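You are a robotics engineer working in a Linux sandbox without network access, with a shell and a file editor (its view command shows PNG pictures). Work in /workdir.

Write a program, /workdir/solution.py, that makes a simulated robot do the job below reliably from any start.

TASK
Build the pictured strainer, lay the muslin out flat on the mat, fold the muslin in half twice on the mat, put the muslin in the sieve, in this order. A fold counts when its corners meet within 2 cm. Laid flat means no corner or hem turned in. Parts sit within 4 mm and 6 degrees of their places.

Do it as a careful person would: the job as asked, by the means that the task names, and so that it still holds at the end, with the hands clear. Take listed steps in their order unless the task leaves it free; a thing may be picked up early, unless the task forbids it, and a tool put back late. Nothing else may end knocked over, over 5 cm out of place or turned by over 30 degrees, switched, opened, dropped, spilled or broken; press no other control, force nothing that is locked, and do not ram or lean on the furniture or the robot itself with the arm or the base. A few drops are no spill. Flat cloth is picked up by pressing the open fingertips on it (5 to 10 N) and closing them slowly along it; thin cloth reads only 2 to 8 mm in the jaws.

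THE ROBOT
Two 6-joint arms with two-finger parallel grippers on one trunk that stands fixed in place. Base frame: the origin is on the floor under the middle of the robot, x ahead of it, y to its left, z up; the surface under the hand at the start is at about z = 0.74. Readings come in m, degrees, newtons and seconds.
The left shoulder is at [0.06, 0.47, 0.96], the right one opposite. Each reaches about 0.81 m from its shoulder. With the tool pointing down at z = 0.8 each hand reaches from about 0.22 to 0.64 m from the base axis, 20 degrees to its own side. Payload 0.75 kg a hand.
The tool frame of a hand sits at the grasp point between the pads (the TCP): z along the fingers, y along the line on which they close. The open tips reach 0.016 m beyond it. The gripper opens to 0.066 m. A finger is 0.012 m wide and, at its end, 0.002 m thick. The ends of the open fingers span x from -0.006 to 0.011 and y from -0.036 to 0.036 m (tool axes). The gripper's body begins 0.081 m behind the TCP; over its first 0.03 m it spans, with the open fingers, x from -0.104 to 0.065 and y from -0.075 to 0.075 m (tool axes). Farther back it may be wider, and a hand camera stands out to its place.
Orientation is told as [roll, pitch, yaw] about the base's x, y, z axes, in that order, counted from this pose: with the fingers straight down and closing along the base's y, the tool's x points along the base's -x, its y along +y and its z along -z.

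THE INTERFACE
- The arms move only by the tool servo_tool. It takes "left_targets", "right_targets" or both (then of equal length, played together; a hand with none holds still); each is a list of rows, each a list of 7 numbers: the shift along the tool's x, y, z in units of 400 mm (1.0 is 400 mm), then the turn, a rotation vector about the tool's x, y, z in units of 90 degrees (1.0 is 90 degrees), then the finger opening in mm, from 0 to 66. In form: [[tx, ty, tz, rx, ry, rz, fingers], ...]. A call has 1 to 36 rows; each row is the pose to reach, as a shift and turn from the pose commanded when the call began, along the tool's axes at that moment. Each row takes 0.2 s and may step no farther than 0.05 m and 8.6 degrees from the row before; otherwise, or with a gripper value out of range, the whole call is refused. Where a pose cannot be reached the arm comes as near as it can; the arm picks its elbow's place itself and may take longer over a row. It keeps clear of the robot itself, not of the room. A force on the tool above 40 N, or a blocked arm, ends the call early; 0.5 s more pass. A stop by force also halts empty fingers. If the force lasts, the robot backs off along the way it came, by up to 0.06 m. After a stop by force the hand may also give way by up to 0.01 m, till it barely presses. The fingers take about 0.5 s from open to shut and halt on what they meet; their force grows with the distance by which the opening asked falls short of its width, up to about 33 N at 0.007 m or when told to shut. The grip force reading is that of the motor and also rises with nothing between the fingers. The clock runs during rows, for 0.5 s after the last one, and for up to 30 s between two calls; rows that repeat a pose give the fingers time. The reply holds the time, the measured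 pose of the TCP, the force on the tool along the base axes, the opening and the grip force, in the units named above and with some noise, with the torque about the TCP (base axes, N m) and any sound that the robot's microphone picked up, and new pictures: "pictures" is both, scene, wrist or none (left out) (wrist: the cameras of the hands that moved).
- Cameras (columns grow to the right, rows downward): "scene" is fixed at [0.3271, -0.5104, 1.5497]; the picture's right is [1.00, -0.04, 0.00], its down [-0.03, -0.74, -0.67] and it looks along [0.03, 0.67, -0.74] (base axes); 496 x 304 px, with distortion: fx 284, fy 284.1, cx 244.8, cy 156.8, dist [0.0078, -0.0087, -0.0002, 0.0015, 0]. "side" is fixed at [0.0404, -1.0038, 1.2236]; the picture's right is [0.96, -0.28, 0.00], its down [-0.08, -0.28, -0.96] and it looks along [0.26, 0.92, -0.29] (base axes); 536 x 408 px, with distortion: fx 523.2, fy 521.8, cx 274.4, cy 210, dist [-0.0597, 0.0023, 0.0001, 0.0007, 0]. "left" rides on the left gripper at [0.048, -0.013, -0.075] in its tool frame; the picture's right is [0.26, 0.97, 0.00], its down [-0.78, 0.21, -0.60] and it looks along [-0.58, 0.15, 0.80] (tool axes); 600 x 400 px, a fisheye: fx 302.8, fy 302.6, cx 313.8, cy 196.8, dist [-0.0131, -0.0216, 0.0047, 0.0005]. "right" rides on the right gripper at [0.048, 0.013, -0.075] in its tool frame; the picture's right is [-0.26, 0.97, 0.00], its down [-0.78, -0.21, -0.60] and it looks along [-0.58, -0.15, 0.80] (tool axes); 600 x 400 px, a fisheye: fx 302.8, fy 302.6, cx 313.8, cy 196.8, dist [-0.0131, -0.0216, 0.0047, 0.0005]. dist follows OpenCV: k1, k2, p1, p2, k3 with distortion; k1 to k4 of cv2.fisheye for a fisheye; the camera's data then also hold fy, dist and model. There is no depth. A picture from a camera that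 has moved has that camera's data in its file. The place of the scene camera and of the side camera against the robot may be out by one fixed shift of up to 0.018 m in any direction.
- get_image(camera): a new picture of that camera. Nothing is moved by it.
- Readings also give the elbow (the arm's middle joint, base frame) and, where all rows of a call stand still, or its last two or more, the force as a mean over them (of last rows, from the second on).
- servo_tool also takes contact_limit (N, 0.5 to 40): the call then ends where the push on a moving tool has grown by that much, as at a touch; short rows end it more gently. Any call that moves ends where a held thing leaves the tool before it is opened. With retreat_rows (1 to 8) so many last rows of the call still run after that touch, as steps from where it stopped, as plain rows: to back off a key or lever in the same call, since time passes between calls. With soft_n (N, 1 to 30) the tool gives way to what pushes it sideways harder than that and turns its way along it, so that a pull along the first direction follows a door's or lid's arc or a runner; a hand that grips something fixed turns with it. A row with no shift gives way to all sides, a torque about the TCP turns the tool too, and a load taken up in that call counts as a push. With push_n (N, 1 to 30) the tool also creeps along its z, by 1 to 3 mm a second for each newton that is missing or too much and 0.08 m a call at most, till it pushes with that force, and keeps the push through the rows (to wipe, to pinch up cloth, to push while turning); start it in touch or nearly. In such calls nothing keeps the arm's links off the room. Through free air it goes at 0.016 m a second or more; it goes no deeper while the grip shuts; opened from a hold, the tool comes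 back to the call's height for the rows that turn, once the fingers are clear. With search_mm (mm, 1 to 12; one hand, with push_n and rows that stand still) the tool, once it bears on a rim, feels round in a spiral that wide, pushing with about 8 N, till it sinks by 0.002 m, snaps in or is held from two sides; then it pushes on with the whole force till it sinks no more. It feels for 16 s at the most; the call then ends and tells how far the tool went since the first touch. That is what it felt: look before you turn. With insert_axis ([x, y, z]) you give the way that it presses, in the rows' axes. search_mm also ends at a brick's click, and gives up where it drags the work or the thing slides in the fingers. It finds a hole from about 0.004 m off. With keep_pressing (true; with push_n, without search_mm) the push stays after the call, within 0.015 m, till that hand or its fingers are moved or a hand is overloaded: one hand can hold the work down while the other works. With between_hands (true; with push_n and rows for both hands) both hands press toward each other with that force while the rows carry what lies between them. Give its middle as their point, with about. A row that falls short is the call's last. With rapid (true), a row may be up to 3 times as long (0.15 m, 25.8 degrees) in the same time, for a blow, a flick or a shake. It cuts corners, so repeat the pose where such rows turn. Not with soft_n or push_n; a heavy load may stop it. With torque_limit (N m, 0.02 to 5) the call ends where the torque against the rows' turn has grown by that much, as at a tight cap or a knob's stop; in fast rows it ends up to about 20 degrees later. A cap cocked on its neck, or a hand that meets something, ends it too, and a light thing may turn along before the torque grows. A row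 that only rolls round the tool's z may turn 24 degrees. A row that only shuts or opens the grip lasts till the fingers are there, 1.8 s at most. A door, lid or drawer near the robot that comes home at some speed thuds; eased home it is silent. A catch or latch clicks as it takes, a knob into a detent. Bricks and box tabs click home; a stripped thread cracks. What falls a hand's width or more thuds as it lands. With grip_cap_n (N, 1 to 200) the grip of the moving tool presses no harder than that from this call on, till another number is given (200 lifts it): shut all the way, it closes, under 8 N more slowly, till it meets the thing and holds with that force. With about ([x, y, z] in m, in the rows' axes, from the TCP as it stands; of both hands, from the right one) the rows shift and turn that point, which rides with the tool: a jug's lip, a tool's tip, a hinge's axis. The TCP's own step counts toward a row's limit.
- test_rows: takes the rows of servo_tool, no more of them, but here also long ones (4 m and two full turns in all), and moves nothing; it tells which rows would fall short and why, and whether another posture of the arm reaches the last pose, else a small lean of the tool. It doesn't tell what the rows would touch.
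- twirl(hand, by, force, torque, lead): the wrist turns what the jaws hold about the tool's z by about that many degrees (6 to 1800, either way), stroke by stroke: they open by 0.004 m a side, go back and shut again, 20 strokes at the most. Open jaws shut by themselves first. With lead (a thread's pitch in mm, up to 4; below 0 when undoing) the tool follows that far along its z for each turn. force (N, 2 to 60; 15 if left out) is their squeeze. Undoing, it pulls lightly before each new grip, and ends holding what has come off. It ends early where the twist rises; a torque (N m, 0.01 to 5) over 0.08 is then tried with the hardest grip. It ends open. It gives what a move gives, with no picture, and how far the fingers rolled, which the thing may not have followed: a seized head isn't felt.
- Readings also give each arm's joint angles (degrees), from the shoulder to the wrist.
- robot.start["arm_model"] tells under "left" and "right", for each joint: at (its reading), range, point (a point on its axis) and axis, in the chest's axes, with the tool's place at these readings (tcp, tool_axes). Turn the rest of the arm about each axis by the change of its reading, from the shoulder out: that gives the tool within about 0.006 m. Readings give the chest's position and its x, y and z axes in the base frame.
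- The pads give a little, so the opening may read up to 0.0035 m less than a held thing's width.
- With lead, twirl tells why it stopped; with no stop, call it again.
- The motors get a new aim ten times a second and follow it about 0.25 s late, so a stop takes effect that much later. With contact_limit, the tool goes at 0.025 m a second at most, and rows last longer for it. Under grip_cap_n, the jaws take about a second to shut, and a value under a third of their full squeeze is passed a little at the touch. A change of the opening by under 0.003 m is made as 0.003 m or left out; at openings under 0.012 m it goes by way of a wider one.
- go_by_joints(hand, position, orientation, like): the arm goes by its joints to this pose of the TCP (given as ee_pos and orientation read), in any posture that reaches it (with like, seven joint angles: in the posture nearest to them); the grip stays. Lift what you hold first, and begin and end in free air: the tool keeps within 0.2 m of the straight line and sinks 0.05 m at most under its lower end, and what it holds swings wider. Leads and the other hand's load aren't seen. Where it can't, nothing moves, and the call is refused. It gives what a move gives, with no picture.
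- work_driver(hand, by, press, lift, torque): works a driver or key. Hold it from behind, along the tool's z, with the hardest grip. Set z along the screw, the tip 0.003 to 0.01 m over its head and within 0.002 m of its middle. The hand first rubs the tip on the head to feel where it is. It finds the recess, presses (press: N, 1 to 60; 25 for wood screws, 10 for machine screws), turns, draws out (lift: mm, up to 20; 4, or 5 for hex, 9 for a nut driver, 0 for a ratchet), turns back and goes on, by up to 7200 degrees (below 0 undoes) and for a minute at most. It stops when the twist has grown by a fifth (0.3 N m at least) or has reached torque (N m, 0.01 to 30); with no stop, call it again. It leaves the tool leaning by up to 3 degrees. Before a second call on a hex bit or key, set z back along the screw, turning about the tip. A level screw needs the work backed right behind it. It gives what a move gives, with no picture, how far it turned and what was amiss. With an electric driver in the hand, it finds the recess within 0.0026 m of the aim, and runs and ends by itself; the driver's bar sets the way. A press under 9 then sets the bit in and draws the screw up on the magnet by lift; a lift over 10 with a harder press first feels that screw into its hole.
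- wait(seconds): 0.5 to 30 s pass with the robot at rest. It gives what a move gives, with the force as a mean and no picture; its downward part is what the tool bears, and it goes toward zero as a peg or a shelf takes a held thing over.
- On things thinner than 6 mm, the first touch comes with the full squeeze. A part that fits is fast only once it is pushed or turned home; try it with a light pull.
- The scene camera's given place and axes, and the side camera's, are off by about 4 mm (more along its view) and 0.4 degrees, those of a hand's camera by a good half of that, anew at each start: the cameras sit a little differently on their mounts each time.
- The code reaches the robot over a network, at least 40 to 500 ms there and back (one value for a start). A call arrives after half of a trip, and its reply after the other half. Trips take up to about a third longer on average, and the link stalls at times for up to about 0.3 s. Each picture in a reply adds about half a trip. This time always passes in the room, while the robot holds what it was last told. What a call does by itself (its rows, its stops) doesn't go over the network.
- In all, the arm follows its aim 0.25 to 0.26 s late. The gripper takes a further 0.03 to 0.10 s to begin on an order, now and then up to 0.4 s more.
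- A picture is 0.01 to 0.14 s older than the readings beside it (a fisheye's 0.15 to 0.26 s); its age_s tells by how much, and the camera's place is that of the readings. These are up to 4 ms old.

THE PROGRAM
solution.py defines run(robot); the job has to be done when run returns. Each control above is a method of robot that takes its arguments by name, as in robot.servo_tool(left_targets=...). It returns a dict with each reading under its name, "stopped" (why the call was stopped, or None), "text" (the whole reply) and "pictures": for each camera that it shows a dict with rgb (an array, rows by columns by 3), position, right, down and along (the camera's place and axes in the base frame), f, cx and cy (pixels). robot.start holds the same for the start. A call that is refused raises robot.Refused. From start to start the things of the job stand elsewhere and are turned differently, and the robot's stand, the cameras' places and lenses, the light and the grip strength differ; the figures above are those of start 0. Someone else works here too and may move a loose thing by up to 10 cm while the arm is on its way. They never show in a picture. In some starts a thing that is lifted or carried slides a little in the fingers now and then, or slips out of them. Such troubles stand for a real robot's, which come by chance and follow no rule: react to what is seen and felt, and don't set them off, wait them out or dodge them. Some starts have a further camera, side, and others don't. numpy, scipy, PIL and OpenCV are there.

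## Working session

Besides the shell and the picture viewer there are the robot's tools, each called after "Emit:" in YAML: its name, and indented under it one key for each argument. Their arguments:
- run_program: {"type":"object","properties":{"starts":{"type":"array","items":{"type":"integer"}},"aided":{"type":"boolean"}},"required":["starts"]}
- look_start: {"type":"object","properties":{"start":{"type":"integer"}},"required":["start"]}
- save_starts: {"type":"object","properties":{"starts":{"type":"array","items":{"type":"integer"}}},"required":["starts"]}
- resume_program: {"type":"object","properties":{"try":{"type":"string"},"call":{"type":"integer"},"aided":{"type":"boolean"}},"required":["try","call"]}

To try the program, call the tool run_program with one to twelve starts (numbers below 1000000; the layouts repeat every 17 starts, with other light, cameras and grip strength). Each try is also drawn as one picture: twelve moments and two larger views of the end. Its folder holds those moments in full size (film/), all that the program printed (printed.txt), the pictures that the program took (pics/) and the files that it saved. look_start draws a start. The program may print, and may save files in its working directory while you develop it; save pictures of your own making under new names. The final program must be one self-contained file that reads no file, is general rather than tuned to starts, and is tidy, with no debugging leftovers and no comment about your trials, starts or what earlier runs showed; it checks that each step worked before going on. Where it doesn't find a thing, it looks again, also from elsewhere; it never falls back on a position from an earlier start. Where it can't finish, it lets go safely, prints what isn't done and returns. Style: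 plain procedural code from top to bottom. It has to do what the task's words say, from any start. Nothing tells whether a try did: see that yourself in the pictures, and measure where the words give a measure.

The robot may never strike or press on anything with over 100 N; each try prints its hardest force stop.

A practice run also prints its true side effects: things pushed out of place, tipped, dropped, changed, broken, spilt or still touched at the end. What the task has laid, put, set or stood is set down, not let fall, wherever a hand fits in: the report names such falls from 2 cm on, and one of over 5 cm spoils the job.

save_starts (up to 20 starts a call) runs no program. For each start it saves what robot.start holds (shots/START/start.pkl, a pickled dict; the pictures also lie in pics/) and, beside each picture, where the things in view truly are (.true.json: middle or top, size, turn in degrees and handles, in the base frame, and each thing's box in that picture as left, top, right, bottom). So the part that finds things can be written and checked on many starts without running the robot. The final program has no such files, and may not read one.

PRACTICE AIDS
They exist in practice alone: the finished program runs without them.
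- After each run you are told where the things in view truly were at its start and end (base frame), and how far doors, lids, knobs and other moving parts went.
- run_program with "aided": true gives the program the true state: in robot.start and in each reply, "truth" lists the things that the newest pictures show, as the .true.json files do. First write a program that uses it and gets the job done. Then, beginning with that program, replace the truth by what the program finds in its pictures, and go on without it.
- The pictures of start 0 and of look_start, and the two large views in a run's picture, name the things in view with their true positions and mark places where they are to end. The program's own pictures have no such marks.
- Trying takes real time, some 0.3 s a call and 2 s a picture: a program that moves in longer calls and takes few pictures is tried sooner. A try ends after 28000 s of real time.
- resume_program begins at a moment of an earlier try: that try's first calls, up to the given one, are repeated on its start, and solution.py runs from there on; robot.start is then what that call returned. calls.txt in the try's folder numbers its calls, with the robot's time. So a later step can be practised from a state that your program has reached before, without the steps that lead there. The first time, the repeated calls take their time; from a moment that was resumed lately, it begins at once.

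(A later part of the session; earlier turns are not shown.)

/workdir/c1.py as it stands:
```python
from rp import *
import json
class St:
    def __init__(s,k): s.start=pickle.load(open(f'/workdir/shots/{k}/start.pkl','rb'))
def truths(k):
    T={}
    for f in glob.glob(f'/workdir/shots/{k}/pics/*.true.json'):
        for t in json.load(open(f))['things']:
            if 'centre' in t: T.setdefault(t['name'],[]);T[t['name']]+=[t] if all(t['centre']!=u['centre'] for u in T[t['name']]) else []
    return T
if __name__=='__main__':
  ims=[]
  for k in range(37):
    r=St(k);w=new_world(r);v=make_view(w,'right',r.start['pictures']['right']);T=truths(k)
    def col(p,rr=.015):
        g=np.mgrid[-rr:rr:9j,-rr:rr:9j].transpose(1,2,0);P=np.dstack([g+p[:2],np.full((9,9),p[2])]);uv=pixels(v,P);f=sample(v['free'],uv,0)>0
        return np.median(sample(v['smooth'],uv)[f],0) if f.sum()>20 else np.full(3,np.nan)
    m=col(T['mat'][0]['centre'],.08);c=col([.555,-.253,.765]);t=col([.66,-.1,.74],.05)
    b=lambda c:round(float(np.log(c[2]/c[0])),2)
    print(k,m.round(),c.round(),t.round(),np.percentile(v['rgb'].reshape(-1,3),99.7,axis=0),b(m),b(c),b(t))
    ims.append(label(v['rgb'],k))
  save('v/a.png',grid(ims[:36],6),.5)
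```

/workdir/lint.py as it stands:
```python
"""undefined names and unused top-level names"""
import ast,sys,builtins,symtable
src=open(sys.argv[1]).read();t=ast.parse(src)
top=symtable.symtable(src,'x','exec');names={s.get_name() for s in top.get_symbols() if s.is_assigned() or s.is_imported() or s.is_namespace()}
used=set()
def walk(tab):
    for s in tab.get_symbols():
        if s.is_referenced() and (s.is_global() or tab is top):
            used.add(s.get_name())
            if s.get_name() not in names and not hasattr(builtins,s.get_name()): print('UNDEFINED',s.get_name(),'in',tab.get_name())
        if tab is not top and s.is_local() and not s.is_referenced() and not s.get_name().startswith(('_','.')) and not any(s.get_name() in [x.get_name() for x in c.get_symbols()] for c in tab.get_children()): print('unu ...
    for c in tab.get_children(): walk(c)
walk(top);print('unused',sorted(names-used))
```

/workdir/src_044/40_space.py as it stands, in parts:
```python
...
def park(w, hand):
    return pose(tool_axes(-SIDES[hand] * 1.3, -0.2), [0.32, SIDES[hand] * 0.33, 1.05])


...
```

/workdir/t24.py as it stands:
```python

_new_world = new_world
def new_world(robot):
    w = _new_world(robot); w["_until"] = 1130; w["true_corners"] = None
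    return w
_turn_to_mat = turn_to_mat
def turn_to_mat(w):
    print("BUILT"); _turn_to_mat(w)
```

```bash
cd /workdir && cat > mkfinal.py <<'EOF'
import glob,sys
out=sys.argv[1] if len(sys.argv)>1 else 'solution.py'
L=''.join(open(f).read() for f in sorted(glob.glob('src/[1-8]*.py'))).split('\n')
open(out,'w').write('\n'.join(l for l in L if not l.rstrip().endswith('# DEV')))
EOF
python3 mkfinal.py /tmp/final.py && python3 lint.py /tmp/final.py; wc /tmp/final.py; awk 'length>135' /tmp/final.py | wc -l; grep -n "print" /tmp/final.py; cat fake5.py | head -50; cat t23.py
```

```text
unused local starts in lay_path
unused local leg in lay_path
unused local w in within_row_limits
unused local row in within_row_limits
unused local last in within_row_limits
unused local forces in move_hands
unused local paths in move_hands
unused local lasts in move_hands
unused local i in hide
unused local j in hide
unused local colour in rectangle
unused local step in rectangle
unused local corners in rectangle
unused local T in motions
unused local view in reaches_for
unused local points in reaches_for
unused local width in reaches_for
unused local w in park
unused local poses in clearance
unused local then in travel
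unused local aside in travel
unused local up in travel
unused local force in press
unused local pictures in watch
unused local height in rise
unused local half_y in without_surroundings
unused local evidence in match_tint
unused local side in match_posts
unused local thing in locate
unused local opening in finger_room
unused local swept in way_over
unused local T in lambda
unused local half_y in hide_held
unused local w in find_cloth
unused local step in evenly
unused local length in evenly
unused local distance in look_at_cloth
unused local meet in grasps_at
unused local point in edge_grasps
unused local aside in edge_grasps
unused local extra in edge_grasps
unused local sunk in close_on_cloth
unused local w in in_turns
unused local stroke in let_go
unused local away in let_go
unused local push in drag
unused local yaw in trail_route
unused local cloth in draw_out
unused local style in draw_out
unused local last in draw_out
unused local end in lay_route
unused local across in lay_route
unused local width in plan_spread
unused local routes in spread_out
unused local run_up in spread_out
unused local turn in look_at_ends
unused local end in middle_routes
unused local right in plan_first_fold
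unused local left in plan_first_fold
unused local end in plan_first_fold
unused local routes in fold_first
unused local span in turning_route
unused local hinge in turning_route
unused local end in sieve_route
unused local style in plan_carry
unused local yaw in plan_carry
unused local frame in touch_mat
unused local middle in turn_to_mat
unused local turn in turn_to_mat
unused local distance in turn_to_mat
unused local least in turn_to_mat
unused ['run', 'sight_lines']
  2435  15633 118608 /tmp/final.py
0
1241:def footprint(name, place, step=0.01):
1251:    aside = max(asides, key=lambda T: min([0.02] + [beyond_block(block, footprint(name, T)).min() for block in taller]))
1252:    swept = np.vstack([footprint(name, between(aside, seat, share)) for share in np.linspace(0, 1, 25)])
2353:    print("Done after %.0f s: %s" % (w["reply"]["t"], w["left to do"].pop(0)))
2365:    w["cloth_limit"] = footprint("base", place_of(w, "base"))[:, 1].min()
2389:        print("Could not %s; beginning again with the muslin" % w["left to do"][0])
2430:        print("Stopped:", trouble)
2434:        print("The hands could not be parked:", trouble)
2435:    print("Not done: " + "; ".join(w["left to do"]) if w["left to do"] else "All done.")
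"""whole cloth job on the stand-in: fake5.py K..."""
import fake,sys,os,numpy as np
from fake import *
def rect(c,a,hx,hy): return (apply(upright(*c[:2],0,a),[[-hx,-hy,0],[hx,-hy,0],[hx,hy,0],[-hx,hy,0]])[:,:2])
def hook(name,fn):
    if name not in G: return
    f=G[name]
    def g(w,*a,**k):
        r=f(w,*a,**k);fn(w,r,*a);return r
    G[name]=g
S={}
def setp(w,p): F=S['F'];F.polys=[np.array(p)-F.T['mat'][0]['centre'][:2]];F.n=1
M=lambda w:place_of(w,'mat')[:2,3]
hook('draw_out',lambda w,r,*a:setp(w,np.array(POLY[2])+M(w)))
hook('spread_out',lambda w,r,*a:setp(w,rect(lay_frame(w)[:2,3],yaw_of(lay_frame(w)),.123,.123)))
def released(w,r,*a):
    n=w.get('_n',0)
    if n==1:
        c=np.mean(w['held_at'],0)+.02*-w['open_side'];o=w['open_side'];p=np.cross(UP,o)*.121
        S['P']=np.array([c+p,c-p,c-p+.138*o,c+p+.138*o]);setp(w,S['P'][:,:2])
    if n==2:
        c=w['_goal'];y=w['_way'];o=w['open_side'];P=np.array([c+.009*y,c+.009*y-.122*o,c-.115*y-.122*o,c-.115*y])[:,:2]
        S['P']=None;setp(w,P if cross2(P[1]-P[0],P[2]-P[1])>0 else P[::-1])
hook('let_go',released)
def dragged(w,r,drags,*a):
    if w['_n']==1 and drags and S.get('P') is not None:
        d=np.mean([v[1] for v in drags],0)@w['open_side'];S['P'][:2]+=d/2*w['open_side'];S['P'][2:]+=(d-.036*(d>.03))*w['open_side'];setp(w,S['P'][:,:2])
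hook('drag',dragged)
def spread(w,r,*a):
    setp(w,rect(lay_frame(w)[:2,3],yaw_of(lay_frame(w)),.123,.123))
    if os.environ.get('FAR'): w['held_at']=[lay_frame(w)[:3,3]+[.1,0,0]]
    else: w['held_at']=[lay_frame(w)[:3,3]-[.1,0,0]]
hook('spread_out',spread)
G['layer_left']=lambda *a:False
G['recheck']=lambda *a:None
_lis=G['look_into_sieve']
G['look_into_sieve']=lambda w:(_lis(w) and place_of(w,'sieve')[None,:2,3],.6,0.)
class F3(Fake):
    def servo_tool(s,**k):
        n=s.n;r=Fake.servo_tool(s,**k);s.n=n;return r
os.makedirs('/tmp/fk',exist_ok=True);os.chdir('/tmp/fk')
for k in map(int,sys.argv[1:]):
    G['_LOG'].clear();G['_OUT'].clear();G['_NOW']['t']=0;print('start',k);S['F']=F3(k,POLY);G['run'](S['F'])
    print('\n'.join(l[:230] for l in G['_OUT'] if any(t in l for t in os.environ.get('SHOW','] turn ,FOLD,TIGHT,strokes,SIEVE,SIDE,overhang,] carry,rror').split(','))))

def run(robot):
    w = aided_start(robot); w["_until"] = 680; sv = w["true_sieve"]
    assume(w, "sieve", upright(*sv["centre"][:2], sv["centre"][2] + .017, rad(sv["yaw"])), .002, .0004, .02)
    home = place_of(w, "mat")[:3, 3]
    try:
        serve_muslin(w); print("SERVED")
        if _NOW["t"] < 420:
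            fetch_from_sieve(w, look_into_sieve(w)[0]); w["_until"] = 700; serve_muslin(w); print("SERVED")
    except GiveUp as e: print("GIVEUP", e)
    if not w["left to do"]: restore_mat(w, home + [.025, -.025, 0] * np.array(w["var"] % 2))
    stand_clear(w)
```

```bash
cd /workdir && grep -n -A6 "def sight_lines" src/*.py; grep -n "sight_lines\|park(w" devc.py hooks.py t23.py t24.py fake*.py f3.py | cut -c1-120; grep -n "def in_turns" -A8 src/63_pinch.py | head -3
```

```text
src/30_vision.py:27:def sight_lines(view, uv):
src/30_vision.py-28-    """Directions, in the base frame, in which pixels look."""
src/30_vision.py-29-    x, y = (uv[..., 0] - view["cx"]) / view["f"], (uv[..., 1] - view["cy"]) / view["fy"]
src/30_vision.py-30-    radius, k = np.hypot(x, y) + 1e-12, view["dist"]
src/30_vision.py-31-    angle = radius
src/30_vision.py-32-    for _ in range(6):
src/30_vision.py-33-        angle = radius / (1 + k[0] * angle ** 2 + k[1] * angle ** 4 + k[2] * angle ** 6 + k[3] * angle ** 8)
fake.py:12:        d=sight_lines(p,uv);o=p['camera'][:3,3];P=o+d*((.744-o[2])/np.minimum(d[...,2],-1e-3))[...,None]
fake2.py:17:    uv=np.stack(np.indices((400,600))[::-1],-1).astype(float);d=sight_lines(dict(p,camera=cam),uv).reshape(-
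101:def in_turns(w, tasks):
102-    """Deal out tasks, each a dict with its hand and pose: two at a time where there is room for both hands."""
103-    tasks = list(tasks)
```

```bash
cd /workdir && python3 - <<'EOF'
import re,glob
s=open('src/30_vision.py').read()
m=re.search(r'def sight_lines\(view, uv\):\n(?:    .*\n)+\n\n',s)
open('src/30_vision.py','w').write(s.replace(m.group(0),''))
open('devc.py','a').write('\n\n'+m.group(0))
for f in glob.glob('src/*.py'):
    s=open(f).read(); t=s.replace('park(w, ','park(')
    if t!=s: open(f,'w').write(t)
EOF
grep -n "park(" src/*.py | cut -c1-150; ./mk hooks.py t23.py && timeout 300 python3 fake5.py 8 0 2>&1 | tail -30
```

```text
src/40_space.py:80:def park(hand):
src/52_find.py:110:    travel(w, {"right": park("right")})
src/60_cloth.py:161:            poses["left"] = park("left")
src/60_cloth.py:163:            poses["right"] = park("right")
src/63_pinch.py:113:        if hand not in hands and np.linalg.norm(miss_of(w, hand, park(hand))) > 0.03:
src/63_pinch.py:114:            travel(w, {hand: park(hand)})
src/80_main.py:73:    travel(w, {hand: park(hand) for hand in HANDS})
         ~~~~^^^^^^^^^^^^^
  File "solution.py", line 2638, in run
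    serve_muslin(w); print("SERVED")
    ~~~~~~~~~~~~^^^
  Fi
start 0
^^^^
  File "solution.py", line 2638, in run
    serve_muslin(w); print("SERVED")
    ~~~~~~~~~~~~^^^
  File "solution.py", line 2421, in serve_muslin
    tick_off(w)
    ~~~~~~~~^^^
  File "solution.py", line 2394, in tick_off
    print("Done after %.0f s: %s" % (w["reply"]["t"], w["left to do"].pop(0)))
                                                      ~^^^^^^^^^^^^^^
KeyError: 'left to do'

wall 4 cpu 4 %.0f s: %s" % (w["reply"]["t"], w["left to do"].pop(0)))
                                                      ~^^^^^^^^^^^^^^
KeyError: 'left to do'

Traceback (most recent call last):
  File "solution.py", line 2670, in run
    try: _run(_Rec(robot))
         ~~~~^^^^^^^^^^^^^
  File "solution.py", line 2638, in run
    serve_muslin(w); print("SERVED")
    ~~~~~~~~~~~~^^^
```

```bash
cd /workdir && sed -i 's/w = aided_start(robot); w\["_until"\] = 680;/w = aided_start(robot); w["left to do"] = STEPS[1:]; w["_until"] = 680;/; s/w\["_until"\] = 700; serve_muslin/w["_until"] = 700; w["left to do"] = STEPS[1:]; serve_muslin/' t23.py && ./mk hooks.py t23.py && SHOW='] turn ,FOLD,TIGHT,] carry,rror,Done,Could,SERVED,GIVEUP' timeout 300 python3 fake5.py 8 0 5 2>&1 | tail -60 | cut -c1-170; cat f3.py | head -30
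```

```text
[209 584.3] Done after 584 s: fold it in half
[211 593.3] turn (-0.008, 0.027, 0.027, 0.0027) 0.6 -0.88 [0.6 0.8 0. ]
[241 674.9] FOLDED
[241 674.9] Done after 675 s: fold it in half again
[242 678.8] carry (-0.008, 0.046, 0.046, 0.0046) [-0.6 -0.8  0. ] 0.0 [ -4.   3. -40.] [  0.  -0. -14.]
[269 745.9] Done after 746 s: put it in the sieve
[269 745.9] SERVED
start 0
wall 20 cpu 20 [270 742.4] mat off [-0.6483  0.1578 -0.0961]
[ 42 117.0] Done after 117 s: lay the muslin out flat
[ 73 205.3] Done after 205 s: fold it in half
[ 75 212.9] turn (-0.008, 0.027, 0.027, 0.0027) 0.6 -0.8 [0.6 0.8 0. ]
[105 294.3] FOLDED
[105 294.3] Done after 294 s: fold it in half again
[106 298.2] carry (-0.008, 0.046, 0.046, 0.0046) [-0.6 -0.8  0. ] 0.0 [ -4.   3. -40.] [ 0. -0. -7.]
[133 365.5] Done after 365 s: put it in the sieve
[133 365.5] SERVED
[179 493.5] Done after 493 s: lay the muslin out flat
[210 581.8] Done after 582 s: fold it in half
[212 589.4] turn (-0.008, 0.027, 0.027, 0.0027) 0.6 -0.8 [0.6 0.8 0. ]
[242 671.0] FOLDED
[242 671.0] Done after 671 s: fold it in half again
[243 674.9] carry (-0.008, 0.046, 0.046, 0.0046) [-0.6 -0.8  0. ] 0.0 [ -4.   3. -40.] [ 0. -0. -7.]
[270 742.4] Done after 742 s: put it in the sieve
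[270 742.4] SERVED
start 5
CLASH call 120 [ 0.5958 -0.0035]
CLASH call 121 [ 0.6201 -0.0036]
CLASH call 122 [ 0.6208 -0.0012]
CLASH call 123 [ 0.6209 -0.0012]
CLASH call 124 [ 0.6211 -0.0012]
CLASH call 257 [ 0.5961 -0.0036]
CLASH call 258 [ 0.6203 -0.0036]
CLASH call 259 [ 0.621  -0.0013]
CLASH call 260 [ 0.6211 -0.0013]
CLASH call 261 [ 0.6213 -0.0012]
CLASH call 281 [ 0.1679 -0.042 ]
CLASH call 282 [ 0.1685 -0.0389]
CLASH call 283 [ 0.1653 -0.0333]
CLASH call 284 [ 0.1769 -0.0204]
CLASH call 285 [ 0.182  -0.0204]
CLASH call 286 [ 0.1676 -0.0204]
CLASH call 287 [ 0.1684 -0.016 ]
wall 20 cpu 20 [281 780.9] F2 dragged   L2-142-398 -3 | U2 -25  90 -3 | U1 -94 102 -3 | L1 -83 -10 23 | spread 139 planar 139
[ 42 117.6] Done after 118 s: lay the muslin out flat
[ 73 209.5] Done after 209 s: fold it in half
[ 75 218.5] turn (-0.008, 0.027, 0.027, 0.0027) 0.6 -0.86 [0.6 0.8 0. ]
[105 300.1] FOLDED
[105 300.1] Done after 300 s: fold it in half again
[106 304.0] carry (-0.008, 0.046, 0.046, 0.0046) [-0.6 -0.8  0. ] 0.0 [ -4.   3. -40.] [ 0. -0.  3.]
[133 371.3] Done after 371 s: put it in the sieve
[133 371.3] SERVED
[179 498.9] Done after 499 s: lay the muslin out flat
[210 590.8] Done after 591 s: fold it in half
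[212 599.8] turn (-0.008, 0.027, 0.027, 0.0027) 0.6 -0.86 [0.6 0.8 0. ]
[242 681.6] FOLDED
[242 681.6] Done after 682 s: fold it in half again
[243 685.5] carry (-0.008, 0.046, 0.046, 0.0046) [-0.6 -0.8  0. ] 0.0 [ -4.   3. -40.] [ 0. -0.  3.]
[270 753.0] Done after 753 s: put it in the sieve
[270 753.0] SERVED
from fake import *
import sys
P_=[]
G['print']=lambda *a,**k:P_.append(a)
exec(open('f2.py').read().split('for k in map')[0].split("G['print']=lambda *a,**k:None")[1])
for k in map(int,sys.argv[1].split(',')):
    F=Fake(k,POLY);w=F.w;m=F.T['mat'][0];b=F.T['strainer base'][0]
    assume(w,'mat',upright(*m['centre'][:2],.744,wrap(np.radians(m['yaw']),np.pi/2)))
    w['blocks']['strainer']=(upright(*b['centre'][:2],.868,np.radians(b['yaw'])),.122,.096);w['blocks']['sieve']=(upright(*b['centre'][:2],.892,np.radians(b['yaw'])),.088,.088)
    assume(w,'sieve',upright(*b['centre'][:2],.892,np.radians(b['yaw'])))
    r=''
    for d in ((0,0),):
        L=lay_frame(w);P=apply(L,np.array([[-.12,.12,0],[-.12,-.12,0],[.12,-.12,0],[.12,.12,0]])+[*d,0]);p=plan_first_fold(w,outline(P))
        r+=' | '+('      -     ' if p is None else '%s %s %s %3.0f'%(*P_[-1][1:3],P_[-1][4],max(np.degrees(tilt_of(T@pose(DOWN))) for h in HANDS for T in p[1][h])))
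    tr=p[2];al=np.cross(UP,tr);mid=place_of(w,'mat')[:3,3]+(P_[-1][4][0]*tr+P_[-1][4][1]*al)/1e3
    Q=np.array([mid-.06*tr+.12*al,mid-.06*tr-.12*al,mid+.06*tr-.12*al,mid+.06*tr+.12*al]);E={h:{'corner':Q[i],'way':-tr,'aside':al*(1-2*i),'points':np.zeros((1,2))} for i,h in enumerate(HANDS)}
    q=plan_second_fold(w,outline(Q),E,END_SCOOPS[0]);r+=' || back %.1f'%q['back']+str(np.degrees(split_turn(w['left'],q['grasp']['pose'])).round())
    for mid in (mid,mid+[0,.02,0],mid+[.02,0,0]): Q=np.array([mid-.06*tr+.128*al,mid-.06*tr,mid+.06*tr,mid+.06*tr+.128*al]);w['held_at']=[Q[0]];q=plan_carry(w,outline(Q),PACKET_SCOOPS[0]);r+=' || '+(str(P_[-1][2:]) if q else 'NONE').replace('array','').replace('np.float64','')+' %.0f'%(on_mat_by(w,Q[0])*1e3)
    print('%2d'%k,r)
```

```bash
cd /workdir && grep -n CLASH fake.py | cut -c1-300; sed -i "s/q=plan_carry(w,outline(Q),PACKET_SCOOPS\[0\])/q=plan_carry(w,outline(Q),{'corner':Q[0]},PACKET_SCOOPS[0])/" f3.py && (python3 f3.py 0,1,2,3,4,5,6,7,8 > /tmp/a.txt 2>&1 & python3 f3.py 9,10,11,12,13,14,15,16 > /tmp/b.txt 2>&1; wait; cat /tmp/a.txt /tmp/b.txt | sed 's/.*|| back/back/' | cut -c1-260)
```

```text
41:        if worst.min()<0: print('CLASH call',len(G['_LOG']),worst)
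back 0.6[ -3. -10. -40.] || (([-0.6, -0.8,  0. ]), (0.0), ([ -4.,   3., -40.]), ([ 0., -0.,  1.])) 26 || (([-0.6, -0.8,  0. ]), (0.0), ([ -4.,   3., -40.]), ([ 0., -0.,  1.])) 7 || (([-0.6, -0.8,  0. ]), (0.0), ([ -4.,   3., -40.]), ([ 0., -0.,  1.])) 32
back 0.6[  0.  -7. -40.] || (([-0.6, -0.8,  0. ]), (0.0), ([ -4.,   3., -40.]), ([ 0., -0.,  3.])) 52 || (([-0.6, -0.8,  0. ]), (0.0), ([ -4.,   3., -40.]), ([ 0., -0.,  3.])) 32 || (([-0.6, -0.8,  0. ]), (0.0), ([ -4.,   3., -40.]), ([ 0., -0.,  3.])) 53
back 0.6[  3.  -3. -40.] || (([-0.6, -0.8,  0. ]), (0.0), ([ -4.,   3., -40.]), ([ 0., -0., -3.])) 28 || (([-0.6, -0.8,  0. ]), (0.0), ([ -4.,   3., -40.]), ([ 0., -0., -3.])) 9 || (([-0.6, -0.8,  0. ]), (0.0), ([ -4.,   3., -40.]), ([ 0., -0., -3.])) 21
back 0.6[  0.  -7. -40.] || (([-0.6, -0.8,  0. ]), (0.0), ([ -4.,   3., -40.]), ([  0.,  -0., -11.])) 21 || (([-0.6, -0.8,  0. ]), (0.0), ([ -4.,   3., -40.]), ([  0.,  -0., -11.])) 1 || (([-0.6, -0.8,  0. ]), (0.0), ([ -4.,   3., -40.]), ([  0.,  -0., -11.]))
back 0.6[  0.  -7. -40.] || (([-0.6, -0.8,  0. ]), (0.0), ([ -4.,   3., -40.]), ([ 0., -0.,  1.])) 31 || (([-0.6, -0.8,  0. ]), (0.0), ([ -4.,   3., -40.]), ([ 0., -0.,  1.])) 12 || (([-0.6, -0.8,  0. ]), (0.0), ([ -4.,   3., -40.]), ([ 0., -0.,  1.])) 28
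back 0.6[  0.  -7. -40.] || (([-0.6, -0.8,  0. ]), (0.0), ([ -4.,   3., -40.]), ([ 0., -0.,  1.])) 23 || (([-0.6, -0.8,  0. ]), (0.0), ([ -4.,   3., -40.]), ([ 0., -0.,  1.])) 4 || (([-0.6, -0.8,  0. ]), (0.0), ([ -4.,   3., -40.]), ([ 0., -0.,  1.])) 28
back 0.6[  0.  -7. -40.] || (([-0.6, -0.8,  0. ]), (0.0), ([ -4.,   3., -40.]), ([ 0., -0., -2.])) 34 || (([-0.6, -0.8,  0. ]), (0.0), ([ -4.,   3., -40.]), ([ 0., -0., -2.])) 14 || (([-0.6, -0.8,  0. ]), (0.0), ([ -4.,   3., -40.]), ([ 0., -0., -2.])) 34
back 0.6[  3.  -3. -40.] || (([-0.6, -0.8,  0. ]), (0.0), ([ -4.,   3., -40.]), ([ 0., -0., -4.])) 29 || (([-0.6, -0.8,  0. ]), (0.0), ([ -4.,   3., -40.]), ([ 0., -0., -4.])) 9 || (([-0.6, -0.8,  0. ]), (0.0), ([ -4.,   3., -40.]), ([ 0., -0., -4.])) 30
back 0.6[  3.  -3. -40.] || (([-0.6, -0.8,  0. ]), (0.0), ([ -4.,   3., -40.]), ([ 0., -0., -9.])) 26 || (([-0.6, -0.8,  0. ]), (0.0), ([ -4.,   3., -40.]), ([ 0., -0., -9.])) 6 || (([-0.6, -0.8,  0. ]), (0.0), ([ -4.,   3., -40.]), ([ 0., -0., -9.])) 29
back 0.6[  0.  -7. -40.] || (([-0.6, -0.8,  0. ]), (0.0), ([ -4.,   3., -40.]), ([ 0., -0., -1.])) 29 || (([-0.6, -0.8,  0. ]), (0.0), ([ -4.,   3., -40.]), ([ 0., -0., -1.])) 9 || (([-0.6, -0.8,  0. ]), (0.0), ([ -4.,   3., -40.]), ([ 0., -0., -1.])) 27
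back 0.6[  0.  -7. -40.] || (([-0.6, -0.8,  0. ]), (0.0), ([ -4.,   3., -40.]), ([ 0., -0., -6.])) 39 || (([-0.6, -0.8,  0. ]), (0.0), ([ -4.,   3., -40.]), ([ 0., -0., -6.])) 19 || (([-0.6, -0.8,  0. ]), (0.0), ([ -4.,   3., -40.]), ([ 0., -0., -6.])) 35
back 0.6[  0.  -7. -40.] || (([-0.6, -0.8,  0. ]), (0.0), ([ -4.,   3., -40.]), ([ 0., -0.,  3.])) 22 || (([-0.6, -0.8,  0. ]), (0.0), ([ -4.,   3., -40.]), ([ 0., -0.,  3.])) 2 || (([-0.6, -0.8,  0. ]), (0.0), ([ -4.,   3., -40.]), ([ 0., -0.,  3.])) 23
back 0.6[  3.  -3. -40.] || (([-0.6, -0.8,  0. ]), (0.0), ([ -4.,   3., -40.]), ([ 0., -0.,  1.])) 34 || (([-0.6, -0.8,  0. ]), (0.0), ([ -4.,   3., -40.]), ([ 0., -0.,  1.])) 15 || (([-0.6, -0.8,  0. ]), (0.0), ([ -4.,   3., -40.]), ([ 0., -0.,  1.])) 41
back 0.6[  0.  -7. -40.] || (([-0.6, -0.8,  0. ]), (0.0), ([ -4.,   3., -40.]), ([ 0., -0., -1.])) 23 || (([-0.6, -0.8,  0. ]), (0.0), ([ -4.,   3., -40.]), ([ 0., -0., -1.])) 4 || (([-0.6, -0.8,  0. ]), (0.0), ([ -4.,   3., -40.]), ([ 0., -0., -1.])) 21
back 0.6[  0.  -7. -40.] || (([-0.6, -0.8,  0. ]), (0.0), ([ -4.,   3., -40.]), ([ 0., -0.,  3.])) 40 || (([-0.6, -0.8,  0. ]), (0.0), ([ -4.,   3., -40.]), ([ 0., -0.,  3.])) 22 || (([-0.6, -0.8,  0. ]), (0.0), ([ -4.,   3., -40.]), ([ 0., -0.,  3.])) 48
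back 0.6[  0.  -7. -40.] || (([-0.6, -0.8,  0. ]), (0.0), ([ -4.,   3., -40.]), ([ 0., -0.,  0.])) 26 || (([-0.6, -0.8,  0. ]), (0.0), ([ -4.,   3., -40.]), ([ 0., -0., -0.])) 6 || (([-0.6, -0.8,  0. ]), (0.0), ([ -4.,   3., -40.]), ([ 0., -0., -0.])) 28
back 0.6[  0.  -7. -40.] || (([-0.6, -0.8,  0. ]), (0.0), ([ -4.,   3., -40.]), ([  0.,  -0., -84.])) 27 || (([-0.6, -0.8,  0. ]), (0.0), ([ -4.,   3., -40.]), ([  0.,  -0., -84.])) 7 || (([-0.6, -0.8,  0. ]), (0.0), ([ -4.,   3., -40.]), ([  0.,  -0., -84.]))
```

```bash
cd /workdir && sed -i 's/1130/1180/' t24.py && grep -n "_until" hooks.py devc.py | cut -c1-200; ./mk hooks.py t24.py && python3 lint.py solution.py | grep UNDEF; cp -r src src_045
```

```text
hooks.py:44:    if _NOW["t"] > w.get("_until", 1e9) - 170 * (w.get("_n", 0) == 0) and w.get("_n", 0) < 2: raise GiveUp("LATE")
```

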